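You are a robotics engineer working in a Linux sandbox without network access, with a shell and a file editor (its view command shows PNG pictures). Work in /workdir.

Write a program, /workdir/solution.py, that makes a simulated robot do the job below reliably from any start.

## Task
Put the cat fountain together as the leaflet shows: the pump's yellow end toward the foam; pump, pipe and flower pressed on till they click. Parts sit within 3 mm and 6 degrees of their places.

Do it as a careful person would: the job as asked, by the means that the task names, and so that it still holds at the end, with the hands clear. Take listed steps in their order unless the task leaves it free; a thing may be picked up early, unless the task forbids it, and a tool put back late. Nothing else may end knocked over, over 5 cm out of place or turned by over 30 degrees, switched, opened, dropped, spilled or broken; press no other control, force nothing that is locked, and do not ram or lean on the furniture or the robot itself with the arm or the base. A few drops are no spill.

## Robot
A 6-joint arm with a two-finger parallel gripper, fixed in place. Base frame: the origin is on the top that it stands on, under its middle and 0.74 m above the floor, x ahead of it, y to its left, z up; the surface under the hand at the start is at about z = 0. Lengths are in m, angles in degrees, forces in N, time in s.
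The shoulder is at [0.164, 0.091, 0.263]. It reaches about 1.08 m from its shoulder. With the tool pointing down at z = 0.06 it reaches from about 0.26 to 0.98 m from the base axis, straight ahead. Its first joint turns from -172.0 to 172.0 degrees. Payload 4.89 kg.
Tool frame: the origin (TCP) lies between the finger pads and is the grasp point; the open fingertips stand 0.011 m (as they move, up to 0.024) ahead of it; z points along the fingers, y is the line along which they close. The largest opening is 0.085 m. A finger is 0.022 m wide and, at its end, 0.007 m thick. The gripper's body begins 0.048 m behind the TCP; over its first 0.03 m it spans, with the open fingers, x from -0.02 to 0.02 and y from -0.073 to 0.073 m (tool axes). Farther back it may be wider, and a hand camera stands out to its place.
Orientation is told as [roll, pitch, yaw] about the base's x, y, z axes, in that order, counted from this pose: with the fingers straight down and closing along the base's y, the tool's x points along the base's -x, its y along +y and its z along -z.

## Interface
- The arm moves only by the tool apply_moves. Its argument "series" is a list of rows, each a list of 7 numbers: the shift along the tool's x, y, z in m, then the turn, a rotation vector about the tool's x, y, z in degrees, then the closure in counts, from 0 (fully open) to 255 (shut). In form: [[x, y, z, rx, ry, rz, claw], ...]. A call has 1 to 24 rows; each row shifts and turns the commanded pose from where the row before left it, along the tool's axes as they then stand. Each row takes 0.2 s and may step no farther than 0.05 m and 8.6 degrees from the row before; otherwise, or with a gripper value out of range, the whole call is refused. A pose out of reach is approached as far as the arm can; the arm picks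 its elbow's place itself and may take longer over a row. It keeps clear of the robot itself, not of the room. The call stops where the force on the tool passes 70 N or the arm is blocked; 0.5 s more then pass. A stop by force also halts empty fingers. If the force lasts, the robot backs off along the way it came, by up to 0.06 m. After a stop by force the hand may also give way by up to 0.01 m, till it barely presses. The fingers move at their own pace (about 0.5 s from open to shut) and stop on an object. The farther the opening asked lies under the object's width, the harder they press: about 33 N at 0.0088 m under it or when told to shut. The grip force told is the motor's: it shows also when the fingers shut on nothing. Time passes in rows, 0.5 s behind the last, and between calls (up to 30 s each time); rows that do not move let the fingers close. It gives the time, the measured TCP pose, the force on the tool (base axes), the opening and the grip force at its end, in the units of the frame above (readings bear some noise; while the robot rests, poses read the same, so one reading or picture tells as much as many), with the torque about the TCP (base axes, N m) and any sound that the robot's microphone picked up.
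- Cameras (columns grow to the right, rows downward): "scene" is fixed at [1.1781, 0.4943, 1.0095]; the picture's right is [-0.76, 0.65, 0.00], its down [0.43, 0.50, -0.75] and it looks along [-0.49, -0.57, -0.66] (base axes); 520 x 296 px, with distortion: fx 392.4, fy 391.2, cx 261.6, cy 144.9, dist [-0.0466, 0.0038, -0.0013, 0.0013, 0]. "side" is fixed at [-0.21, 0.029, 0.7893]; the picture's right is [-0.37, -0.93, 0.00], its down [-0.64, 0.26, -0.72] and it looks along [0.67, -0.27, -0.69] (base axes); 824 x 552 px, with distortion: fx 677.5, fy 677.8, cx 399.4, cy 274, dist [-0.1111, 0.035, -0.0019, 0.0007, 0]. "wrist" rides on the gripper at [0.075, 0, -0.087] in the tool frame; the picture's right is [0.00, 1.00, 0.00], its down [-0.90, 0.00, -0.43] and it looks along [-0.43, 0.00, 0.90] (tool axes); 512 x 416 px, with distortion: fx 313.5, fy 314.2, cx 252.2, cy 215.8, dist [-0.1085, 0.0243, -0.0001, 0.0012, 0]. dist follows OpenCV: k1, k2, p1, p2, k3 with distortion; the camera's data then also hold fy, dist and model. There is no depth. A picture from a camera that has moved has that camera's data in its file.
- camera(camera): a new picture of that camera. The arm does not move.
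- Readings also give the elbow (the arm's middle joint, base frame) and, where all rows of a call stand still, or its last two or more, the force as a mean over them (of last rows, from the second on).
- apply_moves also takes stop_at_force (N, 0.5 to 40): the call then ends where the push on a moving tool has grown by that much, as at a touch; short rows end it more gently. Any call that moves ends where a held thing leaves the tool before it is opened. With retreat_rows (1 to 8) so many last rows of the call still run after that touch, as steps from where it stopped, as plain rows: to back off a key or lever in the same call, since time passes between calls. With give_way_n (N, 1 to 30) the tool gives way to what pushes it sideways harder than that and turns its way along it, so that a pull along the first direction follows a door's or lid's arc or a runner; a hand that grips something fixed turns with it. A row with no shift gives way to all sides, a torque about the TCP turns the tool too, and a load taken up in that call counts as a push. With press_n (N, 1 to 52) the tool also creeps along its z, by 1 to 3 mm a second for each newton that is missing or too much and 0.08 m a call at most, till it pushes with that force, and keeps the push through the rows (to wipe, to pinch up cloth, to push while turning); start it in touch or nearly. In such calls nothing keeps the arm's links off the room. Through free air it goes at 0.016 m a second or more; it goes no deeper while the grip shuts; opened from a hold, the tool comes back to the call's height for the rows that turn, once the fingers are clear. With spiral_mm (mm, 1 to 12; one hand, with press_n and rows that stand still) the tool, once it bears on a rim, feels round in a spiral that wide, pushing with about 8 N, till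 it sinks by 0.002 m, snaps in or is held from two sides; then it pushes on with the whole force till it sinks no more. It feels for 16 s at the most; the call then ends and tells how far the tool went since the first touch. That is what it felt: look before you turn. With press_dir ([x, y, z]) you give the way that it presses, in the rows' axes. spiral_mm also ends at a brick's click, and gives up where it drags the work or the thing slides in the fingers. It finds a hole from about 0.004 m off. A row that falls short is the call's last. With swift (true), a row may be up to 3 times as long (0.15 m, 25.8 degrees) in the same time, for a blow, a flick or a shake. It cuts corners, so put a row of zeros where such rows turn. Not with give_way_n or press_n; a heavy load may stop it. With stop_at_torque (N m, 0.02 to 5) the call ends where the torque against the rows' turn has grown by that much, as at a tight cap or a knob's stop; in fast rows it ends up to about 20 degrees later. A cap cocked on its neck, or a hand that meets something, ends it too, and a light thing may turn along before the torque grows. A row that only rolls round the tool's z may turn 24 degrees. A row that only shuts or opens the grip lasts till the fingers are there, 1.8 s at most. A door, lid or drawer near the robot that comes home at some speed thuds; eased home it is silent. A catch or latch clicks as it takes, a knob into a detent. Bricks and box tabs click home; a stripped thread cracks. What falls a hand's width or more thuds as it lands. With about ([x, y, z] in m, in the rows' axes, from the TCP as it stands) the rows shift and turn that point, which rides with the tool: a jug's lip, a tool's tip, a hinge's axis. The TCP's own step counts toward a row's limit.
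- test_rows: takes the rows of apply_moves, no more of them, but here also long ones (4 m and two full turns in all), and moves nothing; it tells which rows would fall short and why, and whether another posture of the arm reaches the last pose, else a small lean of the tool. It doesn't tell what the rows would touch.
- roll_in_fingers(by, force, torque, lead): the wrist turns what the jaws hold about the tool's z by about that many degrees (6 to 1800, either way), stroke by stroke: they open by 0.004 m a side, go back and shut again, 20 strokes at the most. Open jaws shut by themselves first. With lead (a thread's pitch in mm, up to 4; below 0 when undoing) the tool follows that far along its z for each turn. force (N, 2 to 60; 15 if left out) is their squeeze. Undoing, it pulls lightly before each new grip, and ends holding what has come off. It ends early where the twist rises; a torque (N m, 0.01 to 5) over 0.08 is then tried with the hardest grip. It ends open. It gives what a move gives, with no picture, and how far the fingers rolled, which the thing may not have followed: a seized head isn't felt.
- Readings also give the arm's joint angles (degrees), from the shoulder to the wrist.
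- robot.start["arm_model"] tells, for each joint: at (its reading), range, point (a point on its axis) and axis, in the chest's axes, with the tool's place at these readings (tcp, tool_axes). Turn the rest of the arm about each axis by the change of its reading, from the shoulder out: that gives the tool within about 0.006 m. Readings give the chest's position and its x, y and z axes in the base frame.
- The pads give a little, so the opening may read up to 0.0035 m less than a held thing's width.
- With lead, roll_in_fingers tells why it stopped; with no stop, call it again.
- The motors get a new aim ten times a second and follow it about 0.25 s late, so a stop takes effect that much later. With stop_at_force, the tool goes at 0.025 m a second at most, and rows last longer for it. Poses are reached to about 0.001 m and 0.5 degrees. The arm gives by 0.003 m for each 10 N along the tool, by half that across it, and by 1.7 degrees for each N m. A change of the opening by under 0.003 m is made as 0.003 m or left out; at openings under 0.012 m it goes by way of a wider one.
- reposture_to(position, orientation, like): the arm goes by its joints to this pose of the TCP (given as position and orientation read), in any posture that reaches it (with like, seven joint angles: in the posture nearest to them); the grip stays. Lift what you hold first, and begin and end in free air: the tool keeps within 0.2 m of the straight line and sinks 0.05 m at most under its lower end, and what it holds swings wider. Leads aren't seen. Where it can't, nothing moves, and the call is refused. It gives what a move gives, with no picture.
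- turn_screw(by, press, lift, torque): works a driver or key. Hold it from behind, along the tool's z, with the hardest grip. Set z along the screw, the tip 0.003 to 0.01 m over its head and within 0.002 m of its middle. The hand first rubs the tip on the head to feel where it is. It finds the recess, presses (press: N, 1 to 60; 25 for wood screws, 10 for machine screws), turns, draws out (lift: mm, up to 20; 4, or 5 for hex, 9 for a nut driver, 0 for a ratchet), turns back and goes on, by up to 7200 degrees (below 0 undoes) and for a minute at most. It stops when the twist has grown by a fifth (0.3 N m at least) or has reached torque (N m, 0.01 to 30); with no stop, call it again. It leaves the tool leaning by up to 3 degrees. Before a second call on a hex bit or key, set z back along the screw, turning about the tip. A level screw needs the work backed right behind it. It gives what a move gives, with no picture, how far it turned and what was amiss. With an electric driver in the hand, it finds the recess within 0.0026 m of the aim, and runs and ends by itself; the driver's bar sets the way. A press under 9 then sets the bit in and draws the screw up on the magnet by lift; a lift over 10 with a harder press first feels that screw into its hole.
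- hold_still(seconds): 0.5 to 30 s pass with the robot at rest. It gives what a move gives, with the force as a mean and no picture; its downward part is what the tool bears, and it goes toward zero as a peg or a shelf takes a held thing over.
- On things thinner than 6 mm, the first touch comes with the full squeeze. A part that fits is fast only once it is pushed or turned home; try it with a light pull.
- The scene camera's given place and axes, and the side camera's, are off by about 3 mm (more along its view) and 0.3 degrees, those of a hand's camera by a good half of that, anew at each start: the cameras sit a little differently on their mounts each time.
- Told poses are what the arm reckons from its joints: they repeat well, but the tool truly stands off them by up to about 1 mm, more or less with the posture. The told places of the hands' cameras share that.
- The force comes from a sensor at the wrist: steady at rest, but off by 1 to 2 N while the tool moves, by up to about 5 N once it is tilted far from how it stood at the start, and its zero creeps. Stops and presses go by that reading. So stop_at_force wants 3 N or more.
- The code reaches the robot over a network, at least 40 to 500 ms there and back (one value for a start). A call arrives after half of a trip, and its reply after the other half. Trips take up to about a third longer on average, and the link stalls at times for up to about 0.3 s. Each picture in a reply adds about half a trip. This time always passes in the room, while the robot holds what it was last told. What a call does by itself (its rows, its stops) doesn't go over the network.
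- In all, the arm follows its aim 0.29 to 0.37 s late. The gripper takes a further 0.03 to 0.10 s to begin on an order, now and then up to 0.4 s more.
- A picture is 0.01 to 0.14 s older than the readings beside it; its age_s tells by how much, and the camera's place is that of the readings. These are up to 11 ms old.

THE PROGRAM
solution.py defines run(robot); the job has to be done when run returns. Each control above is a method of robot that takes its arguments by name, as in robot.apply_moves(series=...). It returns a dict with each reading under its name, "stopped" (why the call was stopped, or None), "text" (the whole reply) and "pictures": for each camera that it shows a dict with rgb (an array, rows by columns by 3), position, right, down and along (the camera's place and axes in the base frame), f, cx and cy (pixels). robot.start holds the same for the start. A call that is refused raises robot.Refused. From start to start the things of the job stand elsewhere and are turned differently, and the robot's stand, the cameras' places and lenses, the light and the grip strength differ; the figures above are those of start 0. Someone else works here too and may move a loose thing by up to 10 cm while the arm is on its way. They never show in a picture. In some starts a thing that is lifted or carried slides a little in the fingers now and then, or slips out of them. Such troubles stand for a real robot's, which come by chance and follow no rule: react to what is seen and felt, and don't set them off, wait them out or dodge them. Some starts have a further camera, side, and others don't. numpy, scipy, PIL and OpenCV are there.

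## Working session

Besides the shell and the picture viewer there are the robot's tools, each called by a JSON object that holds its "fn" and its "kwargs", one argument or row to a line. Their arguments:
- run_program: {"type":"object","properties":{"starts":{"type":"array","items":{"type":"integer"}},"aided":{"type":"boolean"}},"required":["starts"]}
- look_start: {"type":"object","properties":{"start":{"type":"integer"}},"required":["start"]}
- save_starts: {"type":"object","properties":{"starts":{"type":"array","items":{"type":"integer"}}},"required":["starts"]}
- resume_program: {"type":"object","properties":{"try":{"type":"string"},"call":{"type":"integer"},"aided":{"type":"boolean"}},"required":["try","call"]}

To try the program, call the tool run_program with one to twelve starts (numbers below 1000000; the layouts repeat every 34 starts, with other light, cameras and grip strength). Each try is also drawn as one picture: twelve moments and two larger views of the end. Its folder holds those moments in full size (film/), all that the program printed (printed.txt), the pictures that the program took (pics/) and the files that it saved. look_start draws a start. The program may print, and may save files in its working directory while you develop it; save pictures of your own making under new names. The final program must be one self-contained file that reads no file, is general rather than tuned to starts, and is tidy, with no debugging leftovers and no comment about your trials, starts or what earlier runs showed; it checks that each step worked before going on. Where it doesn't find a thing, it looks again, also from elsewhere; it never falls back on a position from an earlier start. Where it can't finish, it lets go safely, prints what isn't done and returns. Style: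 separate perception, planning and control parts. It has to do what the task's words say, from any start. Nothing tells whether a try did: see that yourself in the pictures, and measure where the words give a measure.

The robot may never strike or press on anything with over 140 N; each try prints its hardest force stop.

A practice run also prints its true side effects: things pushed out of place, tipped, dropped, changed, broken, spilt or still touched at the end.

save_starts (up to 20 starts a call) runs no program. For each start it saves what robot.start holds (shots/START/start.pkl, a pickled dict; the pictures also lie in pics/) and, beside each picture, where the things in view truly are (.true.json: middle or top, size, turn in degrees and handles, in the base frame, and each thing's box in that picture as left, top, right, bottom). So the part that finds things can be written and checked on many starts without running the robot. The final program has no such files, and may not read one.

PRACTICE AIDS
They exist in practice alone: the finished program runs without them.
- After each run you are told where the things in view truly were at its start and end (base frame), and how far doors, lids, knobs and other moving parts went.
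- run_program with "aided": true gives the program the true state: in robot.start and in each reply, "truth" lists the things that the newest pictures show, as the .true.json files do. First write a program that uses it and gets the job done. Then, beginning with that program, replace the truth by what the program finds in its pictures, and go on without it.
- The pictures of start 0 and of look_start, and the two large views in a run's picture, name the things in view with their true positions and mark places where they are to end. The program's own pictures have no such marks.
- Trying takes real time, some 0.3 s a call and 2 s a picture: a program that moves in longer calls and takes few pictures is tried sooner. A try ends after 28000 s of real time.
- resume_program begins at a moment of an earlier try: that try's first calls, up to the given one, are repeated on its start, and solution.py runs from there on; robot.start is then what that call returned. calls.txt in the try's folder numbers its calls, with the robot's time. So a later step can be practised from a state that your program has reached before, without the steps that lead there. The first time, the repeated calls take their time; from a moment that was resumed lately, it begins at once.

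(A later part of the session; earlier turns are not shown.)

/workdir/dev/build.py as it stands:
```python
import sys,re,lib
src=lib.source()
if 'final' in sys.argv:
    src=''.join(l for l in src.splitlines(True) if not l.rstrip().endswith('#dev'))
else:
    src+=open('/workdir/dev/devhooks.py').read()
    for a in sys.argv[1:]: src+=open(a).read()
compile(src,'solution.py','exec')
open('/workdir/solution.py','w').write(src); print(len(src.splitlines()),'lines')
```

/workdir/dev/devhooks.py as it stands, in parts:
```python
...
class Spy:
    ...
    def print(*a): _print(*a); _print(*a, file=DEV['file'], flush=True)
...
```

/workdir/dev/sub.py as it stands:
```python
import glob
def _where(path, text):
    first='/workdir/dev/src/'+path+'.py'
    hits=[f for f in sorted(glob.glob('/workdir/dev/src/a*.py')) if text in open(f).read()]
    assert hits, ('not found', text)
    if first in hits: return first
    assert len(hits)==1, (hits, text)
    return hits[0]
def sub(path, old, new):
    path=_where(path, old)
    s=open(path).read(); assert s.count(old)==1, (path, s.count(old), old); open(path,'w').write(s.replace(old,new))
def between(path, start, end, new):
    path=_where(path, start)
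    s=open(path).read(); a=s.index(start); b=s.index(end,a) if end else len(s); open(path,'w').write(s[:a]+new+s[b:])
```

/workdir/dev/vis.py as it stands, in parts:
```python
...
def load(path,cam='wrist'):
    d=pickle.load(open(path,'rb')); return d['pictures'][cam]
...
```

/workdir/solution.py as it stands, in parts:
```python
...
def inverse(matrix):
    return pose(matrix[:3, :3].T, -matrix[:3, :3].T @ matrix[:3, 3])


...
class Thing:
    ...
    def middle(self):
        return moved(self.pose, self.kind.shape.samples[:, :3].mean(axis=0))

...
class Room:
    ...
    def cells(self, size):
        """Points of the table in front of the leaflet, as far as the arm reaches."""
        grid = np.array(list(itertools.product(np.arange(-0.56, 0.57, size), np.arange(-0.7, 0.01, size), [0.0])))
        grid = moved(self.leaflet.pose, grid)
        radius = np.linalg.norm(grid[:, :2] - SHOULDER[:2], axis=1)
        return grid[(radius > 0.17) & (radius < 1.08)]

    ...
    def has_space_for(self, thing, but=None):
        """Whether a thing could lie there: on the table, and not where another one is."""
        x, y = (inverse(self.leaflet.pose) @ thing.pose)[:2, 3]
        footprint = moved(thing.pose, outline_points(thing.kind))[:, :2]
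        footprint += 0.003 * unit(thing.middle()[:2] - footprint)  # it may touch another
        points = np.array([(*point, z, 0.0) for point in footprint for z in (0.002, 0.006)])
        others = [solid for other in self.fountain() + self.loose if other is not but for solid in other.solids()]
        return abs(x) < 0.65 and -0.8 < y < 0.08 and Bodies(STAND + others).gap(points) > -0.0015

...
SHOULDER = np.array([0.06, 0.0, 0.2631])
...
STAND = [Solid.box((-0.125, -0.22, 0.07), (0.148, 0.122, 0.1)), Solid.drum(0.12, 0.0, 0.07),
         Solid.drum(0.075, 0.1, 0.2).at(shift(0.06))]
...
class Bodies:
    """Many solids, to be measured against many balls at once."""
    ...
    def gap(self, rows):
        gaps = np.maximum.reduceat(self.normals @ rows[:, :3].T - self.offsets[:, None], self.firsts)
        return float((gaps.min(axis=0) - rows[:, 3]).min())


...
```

```bash
cd /workdir/dev; grep -n "SHOULDER" src/*.py; sed -n 1,60p src/a0a_head.py
```

```text
src/a4b_eye.py:79:        radius = np.linalg.norm(grid[:, :2] - SHOULDER[:2], axis=1)
src/a5_plan.py:5:SHOULDER = np.array([0.06, 0.0, 0.2631])
src/a5_plan.py:23:    wrist = tool[:3, 3] - HAND_LENGTH * ahead - SHOULDER
src/a5_plan.py:51:    bend = SHOULDER + UPPER_ARM * upper
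src/a5_plan.py:57:    near = np.vstack([balls(SHOULDER, SHOULDER + 0.16 * side, 0.06, 4), balls(SHOULDER - 0.1 * Z, SHOULDER, 0.06, 3),
src/a5_plan.py:58:                      balls(SHOULDER + 0.138 * side, bend + 0.138 * side, 0.052, 9)])
src/a6_tasks.py:102:            awkward = abs(np.linalg.norm(spot - SHOULDER[:2]) - 0.55)
"""Puts the cat fountain together in the order of its leaflet.

Pump, foam, riser pipe, filter holder, two carbon filters, dish and flower go into
the bowl one after the other. Each part is found by fitting its edge model to the
hand camera's pictures, is measured again in the fingers, is fed in under force
control, and is checked in its place before the next one is fetched.

Sections: geometry, part models, perception, planning, control.
Lengths are in metres, angles in degrees, and poses are 4 x 4 matrices.
"""
import copy
import itertools
import re
from collections import namedtuple
from dataclasses import dataclass, field, replace
from functools import cached_property

import cv2
import numpy as np
from scipy import ndimage, spatial
from scipy.sparse import csgraph
from scipy.spatial.transform import Rotation

# ======================================================================================
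# Geometry
# ======================================================================================

X, Y, Z = np.eye(3)


def pose(rotation=None, position=(0.0, 0.0, 0.0)):
    matrix = np.eye(4)
    if rotation is not None:
        matrix[:3, :3] = rotation
    matrix[:3, 3] = position
    return matrix


def shift(x=0.0, y=0.0, z=0.0):
    return pose(position=(x, y, z))


def turn(axis, degrees):
    return pose(cv2.Rodrigues(np.radians(degrees) * np.asarray(axis, float))[0])


def nudge(step):
    """Pose from a shift (three lengths) and a rotation vector (three angles)."""
    return pose(cv2.Rodrigues(np.radians(np.asarray(step[3:6], float)))[0], step[:3])


def flat_pose(x, y, yaw, z=0.0):
    return shift(x, y, z) @ turn(Z, yaw)


def inverse(matrix):
    return pose(matrix[:3, :3].T, -matrix[:3, :3].T @ matrix[:3, 3])


def moved(matrix, points):
```

```bash
cd /workdir/dev; cat src/a8_scout.py | grep -v '#dev$'
```

```text
# ======================================================================================
# Control: looking
# ======================================================================================

CLEAR = 0.13  # the margin by which a sighting's score leaves no doubt


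class Scout:
    """Carries the hand camera about, and keeps the record of the room up to date."""

    def __init__(self, robot, arm):
        self.robot, self.arm = robot, arm
        self.mount = inverse(arm.tool) @ told_camera(robot.start["pictures"]["wrist"])
        self.room, self.cast = None, None
        self.phantoms = []
        self.leaflet_views = []

    def shoot(self):
        picture = self.robot.camera(camera="wrist")["pictures"]["wrist"]
        view = View(picture, self.arm.tool @ self.mount, self.arm.tool, self.arm.opening, self.cast)
        if self.room and self.room.held:
            self.room.held.pose = self.arm.tool @ inverse(self.room.hold.tool)
        return view

    def space(self):
        return free_space(self.room, self.arm.asked_opening())

    def travel(self, goal):
        route = self.space().route(self.arm.aim, goal)
        if route is None:
            raise Blocked("there is no clear way")
        self.arm.follow(route)

    def look_at(self, point, span, subject=None, unlike=(), slant=10):
        """A picture of a point from about this far, or None if the camera cannot get there."""
        space = self.space()
        for scale in (1.0, 0.8, 1.25):
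            for tool in viewpoints(self.room, space, self.arm.aim, point, scale * span, subject, unlike, slant)[:3]:
                route = space.route(self.arm.aim, tool)
                if route:
                    self.arm.follow(route)
                    return self.shoot()
        return None

    def find_room(self):
        """Finds the bowl and the leaflet by the fixed cameras, else by turning the hand where it is."""
        pictures = self.robot.start["pictures"]
        views = [View(picture, told_camera(picture)) for name, picture in pictures.items() if name != "wrist"]
        home = self.arm.aim
        for yaw in (0, 70, 140, -70, -140, None):
            landmarks = find_landmarks(views)
            if landmarks:
                self.room = Room(*landmarks)
                return
            if yaw is not None and Space([], WIDEST).least_clearance(home, home @ turn(Z, yaw)) > 0:
                self.arm.move(home @ turn(Z, yaw))
                views.append(self.shoot())
                self.arm.move(home)
        raise Setback("the bowl and the leaflet were not found")

    def measure_bowl(self):
        """Looks at the empty bowl from several sides, which also tells the camera's place and colour cast."""
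        room, views = self.room, []
        for span in (0.27, 0.22, 0.36, 0.19):
            centre = moved(room.bowl.pose, (0, 0, 0.04))
            view = self.look_at(centre, span, room.bowl, [view.tool for view in views])
            if view is None:
                raise Setback("the bowl cannot be looked at")
            found = Overhead(view, centre, 0.25, 0.002, room.screens(room.bowl)).find(BOWL)
            if found and found[0].score > 0.3:
                views = [other for other in views if distance(found[0].pose, room.bowl.pose) < 0.012] + [view]
                room.bowl.pose = levelled(found[0].pose)
        if len(views) < 2:
            raise Setback("the bowl is not where it seemed to be")
        screens = room.screens(room.bowl)
        fits = [calibrate(views, Thing(BOWL, room.bowl.pose @ turn(Z, yaw)), screens) for yaw in (0, 180)]
        correction, found = max(fits, key=lambda fit: fit[1].score)
        self.mount, room.bowl.pose = self.mount @ correction, found.pose
        self.cast = colour_cast([view.rgb for view in views])

    def search(self, near, spread, lost=None):
        """Looks over the table, from a point outward, until a lost kind, or else all that is missing, is found."""
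        room, known, sightings = self.room, list(self.room.loose), []

        def is_over(margin):
            room.loose = list(known)
            room.admit(sightings, margin)
            return lost not in room.missing() if lost else not room.missing()

        def settles(view, point):
            room.loose = list(known)
            if lost:
                self.track_known(view)
            sightings.extend(self.weighed(spot_parts(view, room, point)))
            return is_over(CLEAR) or lost in room.fallen and self.find_perched(view, lost, point)

        for span in (0.28,) if lost else (0.42, 0.28):
            coverage = Coverage(room, near, spread)
            while (point := coverage.next_point(span)) is not None:
                if view := self.look_at(point, span):
                    self.track_leaflet(view)
                    coverage.cover(view, span)
                    if settles(view, point):
                        return
            for hunch in room.hunches(sightings):
                if view := self.look_at(hunch.middle(), 0.2):
                    sightings[:] = [(score, thing) for score, thing in sightings if not thing.is_like(hunch)]
                    if settles(view, hunch.middle()):
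                        return
            if is_over(0.0):
                return

    def find_perched(self, view, kind, point):
        """Follows up the best sighting of a fallen part on or against another thing; tells whether it was true."""
        room = self.room
        sightings = self.weighed(spot_perched(unexplained(view, room), room, kind, point, 0.25))
        score, thing = max(sightings, key=lambda sighting: sighting[0], default=(0.0, None))
        if score < 0.25:
            return False
        views = [unexplained(view, room) for view in self.look_round(thing)]
        for view in views:
            sightings += spot_perched(view, room, kind, thing.middle(), 0.04 + kind.radius)
        found = settle_perched(views, room, sightings) if len(views) > 1 else None
        (room.loose if found else self.phantoms).append(found or thing)
        return bool(found)

    def look_round(self, thing):
        """Pictures of a thing from three sides."""
        views, span = [], 0.2 + thing.kind.radius
        for _ in range(3):
            if view := self.look_at(thing.middle(), span, thing, [other.tool for other in views], 25):
                self.track_known(view)
                views.append(view)
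        return views

    def examine(self, thing):
        """Makes out which way up a fallen part lies, and gives its new record."""
        room, views = self.room, self.look_round(thing)
        room.loose.remove(thing)
        found = settle_fallen([unexplained(view, room) for view in views], room, thing) if views else thing
        if found is None:
            self.phantoms.append(thing)
            raise Setback("the part is not where it was seen")
        room.loose.append(found)
        return found

    def weighed(self, sightings):
        """A sighting counts for less where an earlier one has come to nothing."""
        return [(score * 0.7 ** sum(map(thing.is_like, self.phantoms)), thing) for score, thing in sightings]

    def confirm(self, thing):
        """Measures a loose part from where the hand is, and tells whether it lies just as it did before."""
        before, found = thing.pose, measure_lying(self.shoot(), self.room, thing)
        if found.score < 0.85 * thing.kind.plain:
            self.room.loose.remove(thing)
            self.phantoms.append(thing)
            raise Setback("the part is not where it was seen")
        thing.pose = found.pose
        if distance(before, thing.pose) > 0.012 or turn_between(before, thing.pose) > 12:
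            raise Setback("the part has been moved")
        return distance(before, thing.pose) < 0.0025 and turn_between(before, thing.pose) < 3

    def track_known(self, view):
        """Follows the known things that show in a picture, as a falling part may have pushed them."""
        room = self.room
        for thing in room.loose:
            if share_seen(view, thing.kind.shape, thing.pose, room.screens(thing)) > 0.5:
                found = measure_lying(view, room, thing)
                if found.score > thing.kind.plain + (CLEAR if distance(found.pose, thing.pose) > 0.015 else 0.0):
                    thing.pose = found.pose
        if share_seen(view, BOWL.shape, room.bowl.pose, room.screens(room.bowl)) > 0.5:
            self.track_fountain(view)

    def track_leaflet(self, view):
        """Makes the leaflet's pose more exact with the first few pictures that show it."""
        if len(self.leaflet_views) < 5 and share_seen(view, LEAFLET.shape, self.room.leaflet.pose) > 0.1:
            self.leaflet_views.append(view)
            self.room.leaflet.pose = measure_leaflet(self.leaflet_views, self.room)

    def track_fountain(self, view, rough=False):
        """Follows the bowl in a picture, if it shows there; tells whether it stands where it stood."""
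        before, found = self.room.bowl.pose, measure_fountain(view, self.room, self.room.bowl.pose, rough)
        if found and found.score < 0.3:
            found = max(found, find_fountain(view, self.room) or found, key=lambda sighting: sighting.score)
            if found.score < 0.3:
                return False
        if found:
            self.room.move_fountain(found.pose)
        return distance(before, self.room.bowl.pose) < 0.008

    def review_fountain(self):
        """Looks at the bowl from farther off, and from other sides if need be."""
        room, tools = self.room, []
        for span in (0.26, 0.34, 0.42):
            view = self.look_at(moved(room.bowl.pose, (0, 0, 0.07)), span, room.bowl, tools)
            if view and (self.track_fountain(view) or self.track_fountain(view)):
                return view
            tools.append(self.arm.aim)
        raise Setback("the bowl was not found again")
```

```bash
cd /workdir/dev; python3 - <<'E'
import pickle, numpy as np, glob, json
m=0
for f in glob.glob('/workdir/shots/*/pics/*scene*.true.json'):
    t=json.load(open(f))
    things=t if isinstance(t,list) else t.get('things',t)
    for th in things:
        p=th.get('middle') or th.get('top')
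        if p is None: continue
        r=np.hypot(p[0]-0.06,p[1])
        if r>0.9 and 'leaf' not in th.get('name','') : 
            if r>m: m=r; print(f,th.get('name'),round(r,3))
print(m)
E
sed -n 1,20p src/a5_plan.py
```

```text
0
# ======================================================================================
# Planning: the arm and the room
# ======================================================================================

SHOULDER = np.array([0.06, 0.0, 0.2631])
UPPER_ARM, FOREARM, SIDE_STEP, WRIST_LINK, HAND_LENGTH = 0.425, 0.392, 0.134, 0.1, 0.242
JOINTS_LOW = np.array([-168.0, -30.0, 10.0, -60.0, 20.0, -171.0])
JOINTS_HIGH = np.array([168.0, 108.0, 157.5, 268.0, 160.0, 171.0])
TABLE = Solid.box((-3, -3, -1), (3, 3, 0))
STAND = [Solid.box((-0.125, -0.22, 0.07), (0.148, 0.122, 0.1)), Solid.drum(0.12, 0.0, 0.07),
         Solid.drum(0.075, 0.1, 0.2).at(shift(0.06))]
POLE = Solid.drum(0.03, 0.1, 1.2).at(shift(-0.08, -0.168))
ROW_LENGTH, ROW_TURN = 0.04, 7.5


def cross(a, b):
    return np.array([a[1] * b[2] - a[2] * b[1], a[2] * b[0] - a[0] * b[2], a[0] * b[1] - a[1] * b[0]])


def joints_for(tool):
```

```bash
cd /workdir/dev; ls /workdir/shots | wc -l; f=$(ls /workdir/shots/*/pics/*.true.json | head -1); echo $f; head -c 600 $f; echo; python3 - <<'E'
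import numpy as np, glob, json
rows=[]
for f in glob.glob('/workdir/shots/*/pics/*.true.json'):
    t=json.load(open(f))
    things=t if isinstance(t,list) else next(v for v in t.values() if isinstance(v,list))
    for th in things:
        p=th.get('middle') or th.get('top')
        if p is None: continue
        rows.append((round(float(np.hypot(p[0]-0.06,p[1])),3),th.get('name')))
print(sorted(set(rows))[-8:])
E
```

```text
54
/workdir/shots/0/pics/000_scene.true.json
{"time_s": 0.0, "things": [{"name": "fountain bowl", "centre": [0.598, -0.195, 0.035], "size": [0.2, 0.15, 0.07], "yaw": -23.0, "tilt": 0, "foot_top_z": [0.0, 0.07], "box": [226, 157, 296, 213]}, {"name": "foam strainer", "centre": [0.566, -0.484, 0.014], "size": [0.018, 0.036, 0.028], "yaw": 164.0, "tilt": 0, "foot_top_z": [0.0, 0.028], "box": [214, 137, 222, 148]}, {"name": "filter holder", "centre": [0.344, -0.193, 0.015], "size": [0.188, 0.138, 0.03], "yaw": 66.0, "tilt": 0, "foot_top_z": [0.0, 0.03], "box": [287, 139, 340, 179]}, {"name": "carbon filter", "centre": [0.44, -0.413, 0.008], 
[]
```

```bash
cd /workdir/dev; python3 - <<'E'
import numpy as np, glob, json
rows=[]
for f in glob.glob('/workdir/shots/*/pics/*.true.json'):
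    for th in json.load(open(f))['things']:
        p=th.get('centre')
        if p is None or 'leaf' in th['name']: continue
        rows.append((round(float(np.hypot(p[0]-0.06,p[1])),3),th.get('name')))
print(sorted(set(rows))[-8:])
E
```

```text
[(0.983, 'riser pipe'), (0.986, 'drinking dish'), (0.993, 'foam strainer'), (1.003, 'carbon filter'), (1.006, 'carbon filter'), (1.007, 'carbon filter'), (1.007, 'foam strainer'), (1.009, 'riser pipe')]
```

```bash
cd /workdir/dev; python3 - <<'E'
from sub import *
sub('a5_plan', "SHOULDER = np.array([0.06, 0.0, 0.2631])\n", "SHOULDER, REACH = np.array([0.06, 0.0, 0.2631]), 1.08\n")
sub('a4b_eye', "(radius < 1.08)]", "(radius < REACH)]")
sub('a4b_eye', '''"""Whether a thing could lie there: on the table, and not where another one is."""
        x, y = (inverse(self.leaflet.pose) @ thing.pose)[:2, 3]
''', '''"""Whether a thing could lie there: on the table within reach, and not where another one is."""
        x, y = (inverse(self.leaflet.pose) @ thing.pose)[:2, 3]
        on_table = abs(x) < 0.65 and -0.8 < y < 0.08 and np.linalg.norm(thing.middle()[:2] - SHOULDER[:2]) < REACH
''')
sub('a4b_eye', "return abs(x) < 0.65 and -0.8 < y < 0.08 and Bodies(STAND + others).gap(points) > -0.0015", "return on_table and Bodies(STAND + others).gap(points) > -0.0015")
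E
python3 build.py final; awk 'length>120' ../solution.py | wc -l; grep -n "log(\|#dev\|truth\|open(" ../solution.py | head; python3 -m pyflakes ../solution.py 2>&1 | head; cp -r src src_v12
```

```text
2389 lines
0
619:    logs = np.log(cv2.GaussianBlur(rgb, (0, 0), 0.7) + 6)
657:    logs = np.log(cv2.GaussianBlur(rgb, (0, 0), 0.7) + 20)
python3.13: No module named pyflakes
```

{"fn": "run_program", "kwargs": {
  "starts": [145]
}}

```text
start 145: the program ran to its end; ended at 303 s after 200 calls; force stops 0; side effects: none; picture: runs/048_start145/film.png
truly, at the start (base frame, m): fountain bowl middle [0.567, -0.265, 0.035], turned -90.0 degrees; foam strainer middle [0.825, -0.194, 0.014], turned 177.0 degrees; filter holder middle [0.333, -0.201, 0.015], turned -60.0 degrees; carbon filter middle [0.31, -0.396, 0.008], turned 132.0 degrees; carbon filter middle [0.228, -0.516, 0.008], turned 58.0 degrees; drinking dish middle [0.787, -0.47, 0.017], turned -106.0 degrees; fountain pump middle [0.595, -0.454, 0.02], turned -102.0 degrees; riser pipe middle [0.126, -0.341, 0.011], turned -37.0 degrees; flower spout middle [0.43, -0.397, 0.014], turned -148.0 degrees
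truly, at the end (base frame, m): fountain bowl middle [0.567, -0.265, 0.035], turned -90.0 degrees; foam strainer middle [0.567, -0.305, 0.02], turned -90.0 degrees; filter holder middle [0.568, -0.264, 0.063], turned -90.0 degrees; carbon filter middle [0.568, -0.319, 0.06], turned 90.0 degrees; carbon filter middle [0.567, -0.209, 0.06], turned 90.0 degrees; drinking dish middle [0.568, -0.264, 0.081], turned -90.0 degrees; fountain pump middle [0.567, -0.265, 0.026], turned -90.0 degrees; riser pipe middle [0.567, -0.265, 0.076], turned 163.0 degrees; flower spout middle [0.567, -0.265, 0.118], turned -150.0 degrees
The fountain is put together.
```

View /workdir/runs/048_start145/film.png

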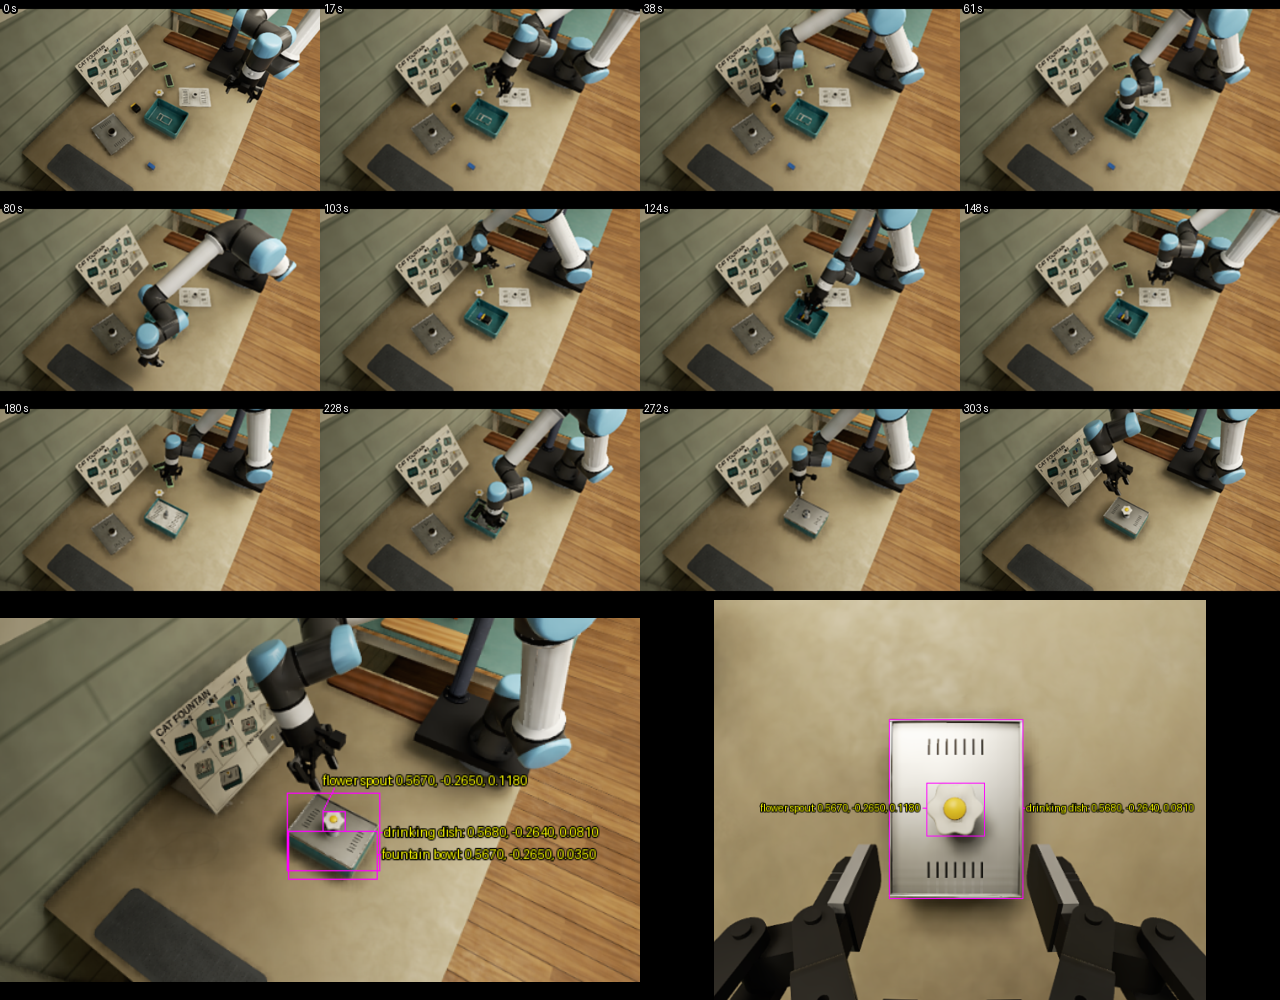

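{"fn": "run_program", "kwargs": {
  "starts": [146,147,148,149,150,151,152,153,154,155]
}}

```text
start 146: the program ran to its end; ended at 495 s after 287 calls; force stops 0; side effects: none; picture: runs/049_start146/film.png
truly, at the start (base frame, m): fountain bowl middle [0.354, 0.042, 0.035], turned -45.0 degrees; foam strainer middle [0.311, 0.336, 0.014], turned 100.0 degrees; filter holder middle [0.486, -0.183, 0.015], turned 46.0 degrees; carbon filter middle [0.497, 0.201, 0.008], turned 41.0 degrees; carbon filter middle [0.755, -0.106, 0.008], turned -69.0 degrees; drinking dish middle [0.183, 0.199, 0.017], turned -63.0 degrees; fountain pump middle [0.128, 0.377, 0.02], turned 146.0 degrees; riser pipe middle [0.593, -0.071, 0.011], turned 178.0 degrees; flower spout middle [0.604, 0.071, 0.014], turned -71.0 degrees; leaflet middle [0.586, 0.364, 0.133], turned -46.0 degrees
truly, at the end (base frame, m): fountain bowl middle [0.353, 0.042, 0.035], turned -45.0 degrees; foam strainer middle [0.382, 0.014, 0.02], turned 135.0 degrees; filter holder middle [0.354, 0.042, 0.063], turned 135.0 degrees; carbon filter middle [0.394, 0.004, 0.06], turned -45.0 degrees; carbon filter middle [0.316, 0.081, 0.06], turned -45.0 degrees; drinking dish middle [0.353, 0.042, 0.081], turned -45.0 degrees; fountain pump middle [0.354, 0.043, 0.026], turned -45.0 degrees; riser pipe middle [0.354, 0.043, 0.076], turned 77.0 degrees; flower spout middle [0.354, 0.043, 0.118], turned -105.0 degrees; leaflet middle [0.586, 0.364, 0.133], turned -46.0 degrees
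pump: the part has been moved
second filter: the part has slipped on the way
then: the part has left the fingers
second filter: the part has slipped on the way
then: the part has left the fingers
second filter: the fingers met something
The fountain is put together.

start 147: the program ran to its end; ended at 425 s after 220 calls; force stops 0; side effects: none; picture: runs/049_start147/film.png
truly, at the start (base frame, m): fountain bowl middle [0.612, -0.243, 0.035], turned 90.0 degrees; foam strainer middle [0.71, -0.466, 0.014], turned 132.0 degrees; filter holder middle [0.396, -0.144, 0.015], turned 93.0 degrees; carbon filter middle [0.414, -0.402, 0.008], turned 43.0 degrees; carbon filter middle [0.183, -0.363, 0.008], turned 175.0 degrees; drinking dish middle [0.906, -0.507, 0.017], turned 87.0 degrees; fountain pump middle [0.77, -0.28, 0.02], turned 176.0 degrees; riser pipe middle [0.301, -0.478, 0.011], turned -23.0 degrees; flower spout middle [0.298, -0.354, 0.014], turned -129.0 degrees
truly, at the end (base frame, m): fountain bowl middle [0.613, -0.243, 0.035], turned 90.0 degrees; foam strainer middle [0.612, -0.203, 0.02], turned 90.0 degrees; filter holder middle [0.613, -0.242, 0.063], turned 90.0 degrees; carbon filter middle [0.613, -0.187, 0.06], turned 91.0 degrees; carbon filter middle [0.613, -0.297, 0.06], turned -89.0 degrees; drinking dish middle [0.612, -0.242, 0.081], turned 90.0 degrees; fountain pump middle [0.613, -0.243, 0.026], turned 90.0 degrees; riser pipe middle [0.613, -0.243, 0.076], turned 165.0 degrees; flower spout middle [0.613, -0.243, 0.118], turned -90.0 degrees
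The fountain is put together.

start 148: the program ran to its end; ended at 837 s after 409 calls; force stops 0; side effects: none; picture: runs/049_start148/film.png
truly, at the start (base frame, m): fountain bowl middle [0.537, -0.154, 0.035], turned 2.0 degrees; foam strainer middle [0.79, -0.26, 0.014], turned 128.0 degrees; filter holder middle [0.245, -0.253, 0.015], turned 158.0 degrees; carbon filter middle [0.419, -0.439, 0.008], turned 35.0 degrees; carbon filter middle [0.141, -0.488, 0.008], turned -106.0 degrees; drinking dish middle [0.649, -0.394, 0.017], turned 5.0 degrees; fountain pump middle [0.715, -0.271, 0.02], turned 175.0 degrees; riser pipe middle [0.147, -0.393, 0.011], turned -164.0 degrees; flower spout middle [0.491, -0.325, 0.014], turned -97.0 degrees; leaflet middle [0.541, -0.642, 0.133], turned 179.0 degrees
truly, at the end (base frame, m): fountain bowl middle [0.537, -0.154, 0.035], turned 2.0 degrees; foam strainer middle [0.577, -0.153, 0.02], turned 2.0 degrees; filter holder middle [0.537, -0.154, 0.063], turned -178.0 degrees; carbon filter middle [0.592, -0.152, 0.06], turned 2.0 degrees; carbon filter middle [0.483, -0.156, 0.06], turned 2.0 degrees; drinking dish middle [0.537, -0.154, 0.081], turned 2.0 degrees; fountain pump middle [0.537, -0.154, 0.026], turned 2.0 degrees; riser pipe middle [0.537, -0.154, 0.076], turned -170.0 degrees; flower spout middle [0.537, -0.154, 0.118], turned -58.0 degrees
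first filter: the part does not sit right
first filter: there is no way to take the part there
first filter: there is no way to take the part there
first filter: there is no way to take the part there
first filter: there is no way to take the part there
first filter: there is no way to take the part there
The fountain is put together.

start 149: the program ran to its end; ended at 558 s after 352 calls; force stops 0; side effects: none; picture: runs/049_start149/film.png
truly, at the start (base frame, m): fountain bowl middle [0.413, 0.066, 0.035], turned 3.0 degrees; foam strainer middle [0.165, 0.252, 0.014], turned 32.0 degrees; filter holder middle [0.717, 0.144, 0.015], turned 11.0 degrees; carbon filter middle [0.611, 0.456, 0.008], turned 48.0 degrees; carbon filter middle [0.848, 0.399, 0.008], turned 7.0 degrees; drinking dish middle [0.33, 0.28, 0.017], turned -3.0 degrees; fountain pump middle [0.135, 0.611, 0.02], turned 0.0 degrees; riser pipe middle [0.68, 0.265, 0.011], turned -177.0 degrees; flower spout middle [0.502, 0.358, 0.014], turned -143.0 degrees; leaflet middle [0.492, 0.633, 0.133], turned 3.0 degrees
truly, at the end (base frame, m): fountain bowl middle [0.411, 0.065, 0.035], turned 3.0 degrees; foam strainer middle [0.451, 0.068, 0.02], turned -177.0 degrees; filter holder middle [0.411, 0.065, 0.063], turned 3.0 degrees; carbon filter middle [0.466, 0.069, 0.06], turned 3.0 degrees; carbon filter middle [0.357, 0.063, 0.06], turned 3.0 degrees; drinking dish middle [0.411, 0.065, 0.081], turned 3.0 degrees; fountain pump middle [0.411, 0.065, 0.026], turned 4.0 degrees; riser pipe middle [0.411, 0.065, 0.076], turned -2.0 degrees; flower spout middle [0.411, 0.065, 0.118], turned -177.0 degrees
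pump: the part has slipped on the way
then: the part has left the fingers
pipe: the part has been moved
first filter: the part has slipped on the way
then: the part has left the fingers
The fountain is put together.

start 150: the program ran to its end; ended at 434 s after 225 calls; force stops 0; side effects: none; picture: runs/049_start150/film.png
truly, at the start (base frame, m): fountain bowl middle [0.379, -0.505, 0.035], turned -6.0 degrees; foam strainer middle [0.395, -0.121, 0.014], turned -89.0 degrees; filter holder middle [0.283, -0.723, 0.015], turned -93.0 degrees; carbon filter middle [0.544, -0.878, 0.008], turned -115.0 degrees; carbon filter middle [0.478, -0.684, 0.008], turned 121.0 degrees; drinking dish middle [0.403, -0.294, 0.017], turned -88.0 degrees; fountain pump middle [0.235, -0.353, 0.02], turned -173.0 degrees; riser pipe middle [0.051, -0.639, 0.011], turned 115.0 degrees; flower spout middle [0.041, -0.74, 0.014], turned -159.0 degrees
truly, at the end (base frame, m): fountain bowl middle [0.379, -0.505, 0.035], turned -6.0 degrees; foam strainer middle [0.419, -0.51, 0.02], turned 174.0 degrees; filter holder middle [0.379, -0.505, 0.063], turned -6.0 degrees; carbon filter middle [0.325, -0.5, 0.06], turned 174.0 degrees; carbon filter middle [0.433, -0.511, 0.06], turned 174.0 degrees; drinking dish middle [0.378, -0.505, 0.081], turned 174.0 degrees; fountain pump middle [0.379, -0.505, 0.026], turned -6.0 degrees; riser pipe middle [0.379, -0.505, 0.076], turned -149.0 degrees; flower spout middle [0.379, -0.505, 0.118], turned -126.0 degrees; leaflet middle [0.666, -0.488, 0.133], turned -94.0 degrees
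The fountain is put together.

start 151: the program ran to its end; ended at 345 s after 207 calls; force stops 0; side effects: none; picture: runs/049_start151/film.png
truly, at the start (base frame, m): fountain bowl middle [0.542, -0.246, 0.035], turned -177.0 degrees; foam strainer middle [0.892, -0.336, 0.014], turned -10.0 degrees; filter holder middle [0.322, -0.111, 0.015], turned 77.0 degrees; carbon filter middle [0.519, -0.397, 0.008], turned 176.0 degrees; carbon filter middle [0.15, -0.424, 0.008], turned -108.0 degrees; drinking dish middle [0.756, -0.379, 0.017], turned 84.0 degrees; fountain pump middle [0.825, -0.199, 0.02], turned 95.0 degrees; riser pipe middle [0.322, -0.285, 0.011], turned 20.0 degrees; flower spout middle [0.421, -0.446, 0.014], turned 121.0 degrees; long oak board middle [-0.02, -0.37, 0.008], turned 179.0 degrees; leaflet middle [0.446, -0.614, 0.133], turned 178.0 degrees
truly, at the end (base frame, m): fountain bowl middle [0.542, -0.246, 0.035], turned -177.0 degrees; foam strainer middle [0.502, -0.249, 0.02], turned 3.0 degrees; filter holder middle [0.542, -0.247, 0.063], turned 3.0 degrees; carbon filter middle [0.487, -0.249, 0.06], turned -177.0 degrees; carbon filter middle [0.597, -0.245, 0.06], turned 3.0 degrees; drinking dish middle [0.542, -0.247, 0.081], turned 3.0 degrees; fountain pump middle [0.542, -0.246, 0.026], turned -177.0 degrees; riser pipe middle [0.542, -0.246, 0.076], turned 76.0 degrees; flower spout middle [0.542, -0.246, 0.118], turned 123.0 degrees; leaflet middle [0.446, -0.614, 0.133], turned 178.0 degrees
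filter holder: the part has been moved
The fountain is put together.

start 152: the program ran to its end; ended at 512 s after 245 calls; force stops 0; side effects: none; picture: runs/049_start152/film.png
truly, at the start (base frame, m): fountain bowl middle [0.526, -0.193, 0.035], turned 95.0 degrees; foam strainer middle [0.929, -0.216, 0.014], turned 149.0 degrees; filter holder middle [0.309, -0.111, 0.015], turned 81.0 degrees; carbon filter middle [0.5, -0.407, 0.008], turned -132.0 degrees; carbon filter middle [0.327, -0.407, 0.008], turned -16.0 degrees; drinking dish middle [0.738, -0.381, 0.017], turned 92.0 degrees; fountain pump middle [0.73, -0.195, 0.02], turned 123.0 degrees; riser pipe middle [0.198, -0.392, 0.011], turned 117.0 degrees; flower spout middle [0.308, -0.29, 0.014], turned -84.0 degrees
truly, at the end (base frame, m): fountain bowl middle [0.526, -0.193, 0.035], turned 95.0 degrees; foam strainer middle [0.523, -0.153, 0.02], turned 95.0 degrees; filter holder middle [0.526, -0.192, 0.063], turned 95.0 degrees; carbon filter middle [0.521, -0.138, 0.06], turned -85.0 degrees; carbon filter middle [0.531, -0.247, 0.06], turned 95.0 degrees; drinking dish middle [0.526, -0.192, 0.081], turned 95.0 degrees; fountain pump middle [0.526, -0.193, 0.026], turned 95.0 degrees; riser pipe middle [0.526, -0.193, 0.076], turned -152.0 degrees; flower spout middle [0.526, -0.193, 0.118], turned -25.0 degrees
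pump: the part has slipped on the way
then: the part has left the fingers
The fountain is put together.

start 153: the program ran to its end; ended at 424 s after 235 calls; force stops 0; side effects: none; picture: runs/049_start153/film.png
truly, at the start (base frame, m): fountain bowl middle [0.516, -0.23, 0.035], turned -84.0 degrees; foam strainer middle [0.768, -0.535, 0.014], turned -58.0 degrees; filter holder middle [0.306, -0.207, 0.015], turned -168.0 degrees; carbon filter middle [0.593, -0.424, 0.008], turned 116.0 degrees; carbon filter middle [0.369, -0.44, 0.008], turned -60.0 degrees; drinking dish middle [0.849, -0.297, 0.017], turned -69.0 degrees; fountain pump middle [0.686, -0.201, 0.02], turned 84.0 degrees; riser pipe middle [0.115, -0.479, 0.011], turned 62.0 degrees; flower spout middle [0.228, -0.415, 0.014], turned -44.0 degrees; leaflet middle [0.478, -0.635, 0.133], turned -178.0 degrees; long oak board middle [-0.02, -0.37, 0.008], turned 179.0 degrees
truly, at the end (base frame, m): fountain bowl middle [0.516, -0.229, 0.035], turned -84.0 degrees; foam strainer middle [0.52, -0.269, 0.02], turned 97.0 degrees; filter holder middle [0.516, -0.229, 0.063], turned -84.0 degrees; carbon filter middle [0.522, -0.284, 0.06], turned 97.0 degrees; carbon filter middle [0.51, -0.175, 0.06], turned -84.0 degrees; drinking dish middle [0.515, -0.229, 0.081], turned -84.0 degrees; fountain pump middle [0.516, -0.229, 0.026], turned -84.0 degrees; riser pipe middle [0.516, -0.229, 0.076], turned -100.0 degrees; flower spout middle [0.516, -0.229, 0.118], turned -23.0 degrees; leaflet middle [0.478, -0.635, 0.133], turned -178.0 degrees
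The fountain is put together.

start 154: the program ran to its end; ended at 435 s after 229 calls; force stops 0; side effects: none; picture: runs/049_start154/film.png
truly, at the start (base frame, m): fountain bowl middle [0.348, 0.028, 0.035], turned -146.0 degrees; foam strainer middle [0.139, 0.436, 0.014], turned -132.0 degrees; filter holder middle [0.421, -0.229, 0.015], turned -116.0 degrees; carbon filter middle [0.492, 0.143, 0.008], turned 174.0 degrees; carbon filter middle [0.566, 0.096, 0.008], turned -45.0 degrees; drinking dish middle [0.29, 0.271, 0.017], turned -125.0 degrees; fountain pump middle [0.102, 0.338, 0.02], turned 1.0 degrees; riser pipe middle [0.612, 0.012, 0.011], turned 100.0 degrees; flower spout middle [0.738, -0.108, 0.014], turned -102.0 degrees; leaflet middle [0.653, 0.309, 0.133], turned -44.0 degrees; ribbed drying mat middle [0.064, 0.53, 0.003], turned -44.0 degrees
truly, at the end (base frame, m): fountain bowl middle [0.35, 0.029, 0.035], turned -146.0 degrees; foam strainer middle [0.318, 0.006, 0.02], turned -146.0 degrees; filter holder middle [0.351, 0.03, 0.063], turned -146.0 degrees; carbon filter middle [0.305, -0.001, 0.06], turned -146.0 degrees; carbon filter middle [0.396, 0.06, 0.06], turned -146.0 degrees; drinking dish middle [0.35, 0.029, 0.081], turned -146.0 degrees; fountain pump middle [0.35, 0.03, 0.026], turned -146.0 degrees; riser pipe middle [0.35, 0.03, 0.076], turned -101.0 degrees; flower spout middle [0.35, 0.03, 0.118], turned -85.0 degrees
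second filter: the part has been moved
second filter: the part has been moved
The fountain is put together.

start 155: the program ran to its end; ended at 172 s after 95 calls; force stops 0; side effects: none; picture: runs/049_start155/film.png
truly, at the start (base frame, m): fountain bowl middle [0.21, -0.536, 0.035], turned 3.0 degrees; foam strainer middle [0.163, -0.248, 0.014], turned 36.0 degrees; filter holder middle [0.21, -0.784, 0.015], turned -61.0 degrees; carbon filter middle [0.467, -0.509, 0.008], turned 69.0 degrees; carbon filter middle [0.374, -0.834, 0.008], turned 174.0 degrees; drinking dish middle [0.44, -0.258, 0.017], turned -29.0 degrees; fountain pump middle [0.163, -0.369, 0.02], turned -105.0 degrees; riser pipe middle [0.541, -0.857, 0.011], turned 15.0 degrees; flower spout middle [0.449, -0.683, 0.014], turned 14.0 degrees; ribbed drying mat middle [0.42, 0.03, 0.003], turned -89.0 degrees
truly, at the end (base frame, m): fountain bowl middle [0.21, -0.536, 0.035], turned 3.0 degrees; foam strainer middle [0.249, -0.534, 0.02], turned 3.0 degrees; filter holder middle [0.21, -0.784, 0.015], turned -61.0 degrees; carbon filter middle [0.467, -0.509, 0.008], turned 69.0 degrees; carbon filter middle [0.374, -0.834, 0.008], turned 174.0 degrees; drinking dish middle [0.517, -0.226, 0.017], turned -32.0 degrees; fountain pump middle [0.21, -0.536, 0.026], turned 3.0 degrees; riser pipe middle [0.536, -0.857, 0.01], turned -70.0 degrees; flower spout middle [0.449, -0.683, 0.014], turned 14.0 degrees; long oak board middle [0.42, -1.07, 0.008], turned -91.0 degrees; leaflet middle [0.676, -0.569, 0.133], turned -90.0 degrees
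pipe: there is no place to put the part down
then: there is no place to put the part down
then: there is no place to put the part down
then: there is no place to put the part down
then: there is no place to put the part down
Stopped: the hand could not be freed
Not done: pipe, filter holder, first filter, second filter, dish, flower
```

View /workdir/runs/049_start155/film.png

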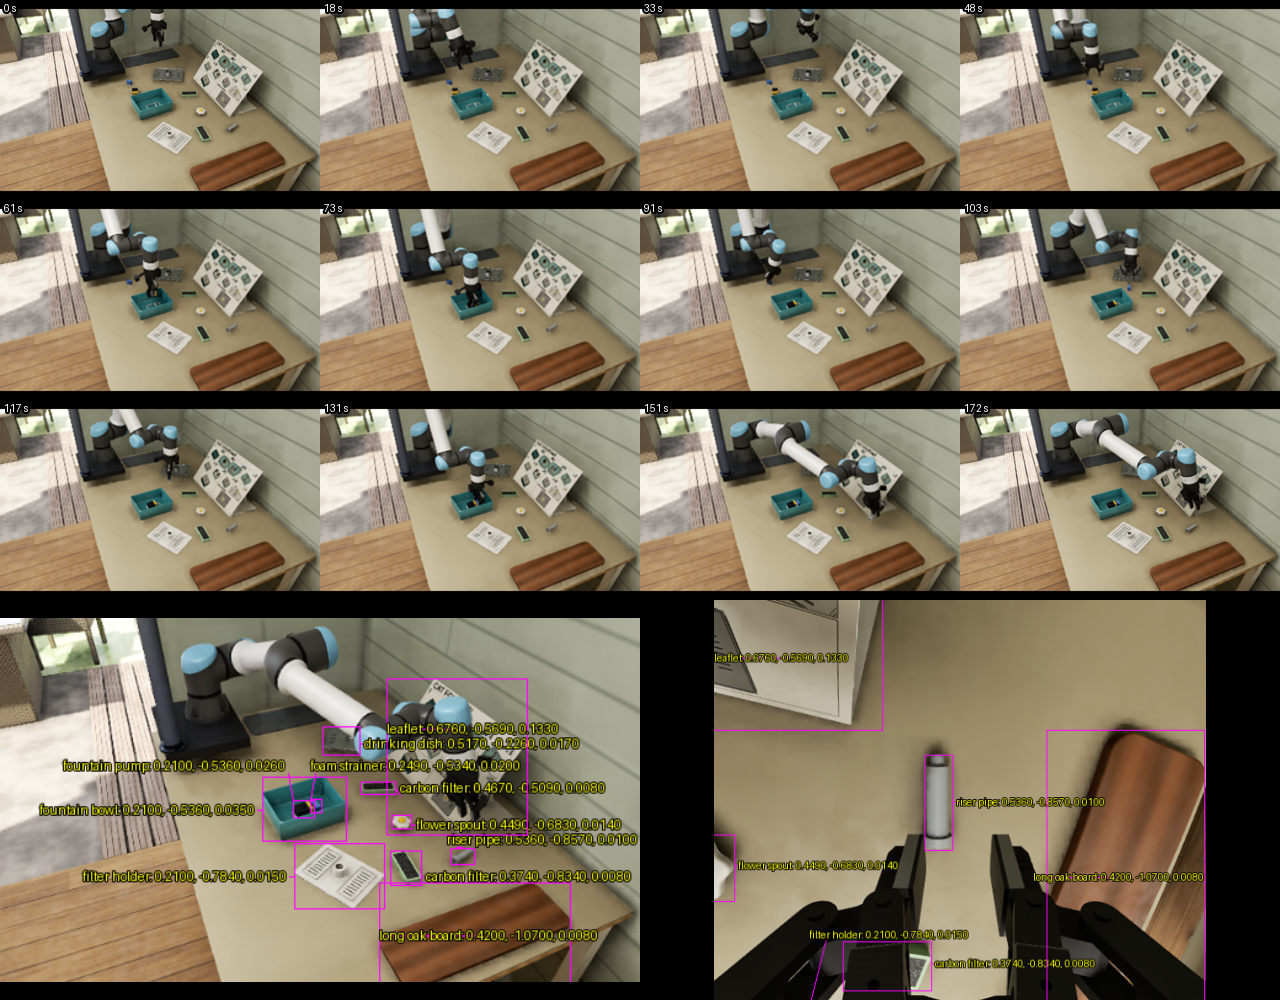

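```bash
cd /workdir/dev; tail -32 ../runs/049_start155/calls.txt | cut -c1-170; cat ../runs/049_start155/printed.txt
```

```text
64 116.8 s apply_moves
65 116.8 s camera
66 122.6 s apply_moves
67 122.7 s camera
68 124.0 s apply_moves
69 125.6 s apply_moves
70 125.7 s camera
71 127.0 s apply_moves
72 130.2 s apply_moves
73 131.3 s apply_moves
74 132.8 s apply_moves
75 134.3 s apply_moves
76 134.3 s camera
77 142.0 s apply_moves
78 142.0 s camera
79 144.3 s apply_moves
80 144.3 s camera
81 145.9 s apply_moves
82 148.0 s apply_moves
83 149.1 s apply_moves
84 151.2 s apply_moves
85 151.3 s camera
86 152.3 s apply_moves
87 153.8 s camera
88 155.3 s camera
89 157.0 s camera
90 158.6 s camera
91 163.6 s apply_moves
92 167.2 s apply_moves
93 168.3 s apply_moves
94 169.8 s apply_moves
95 171.6 s apply_moves
pipe: there is no place to put the part down
then: there is no place to put the part down
then: there is no place to put the part down
then: there is no place to put the part down
then: there is no place to put the part down
Stopped: the hand could not be freed
Not done: pipe, filter holder, first filter, second filter, dish, flower
```

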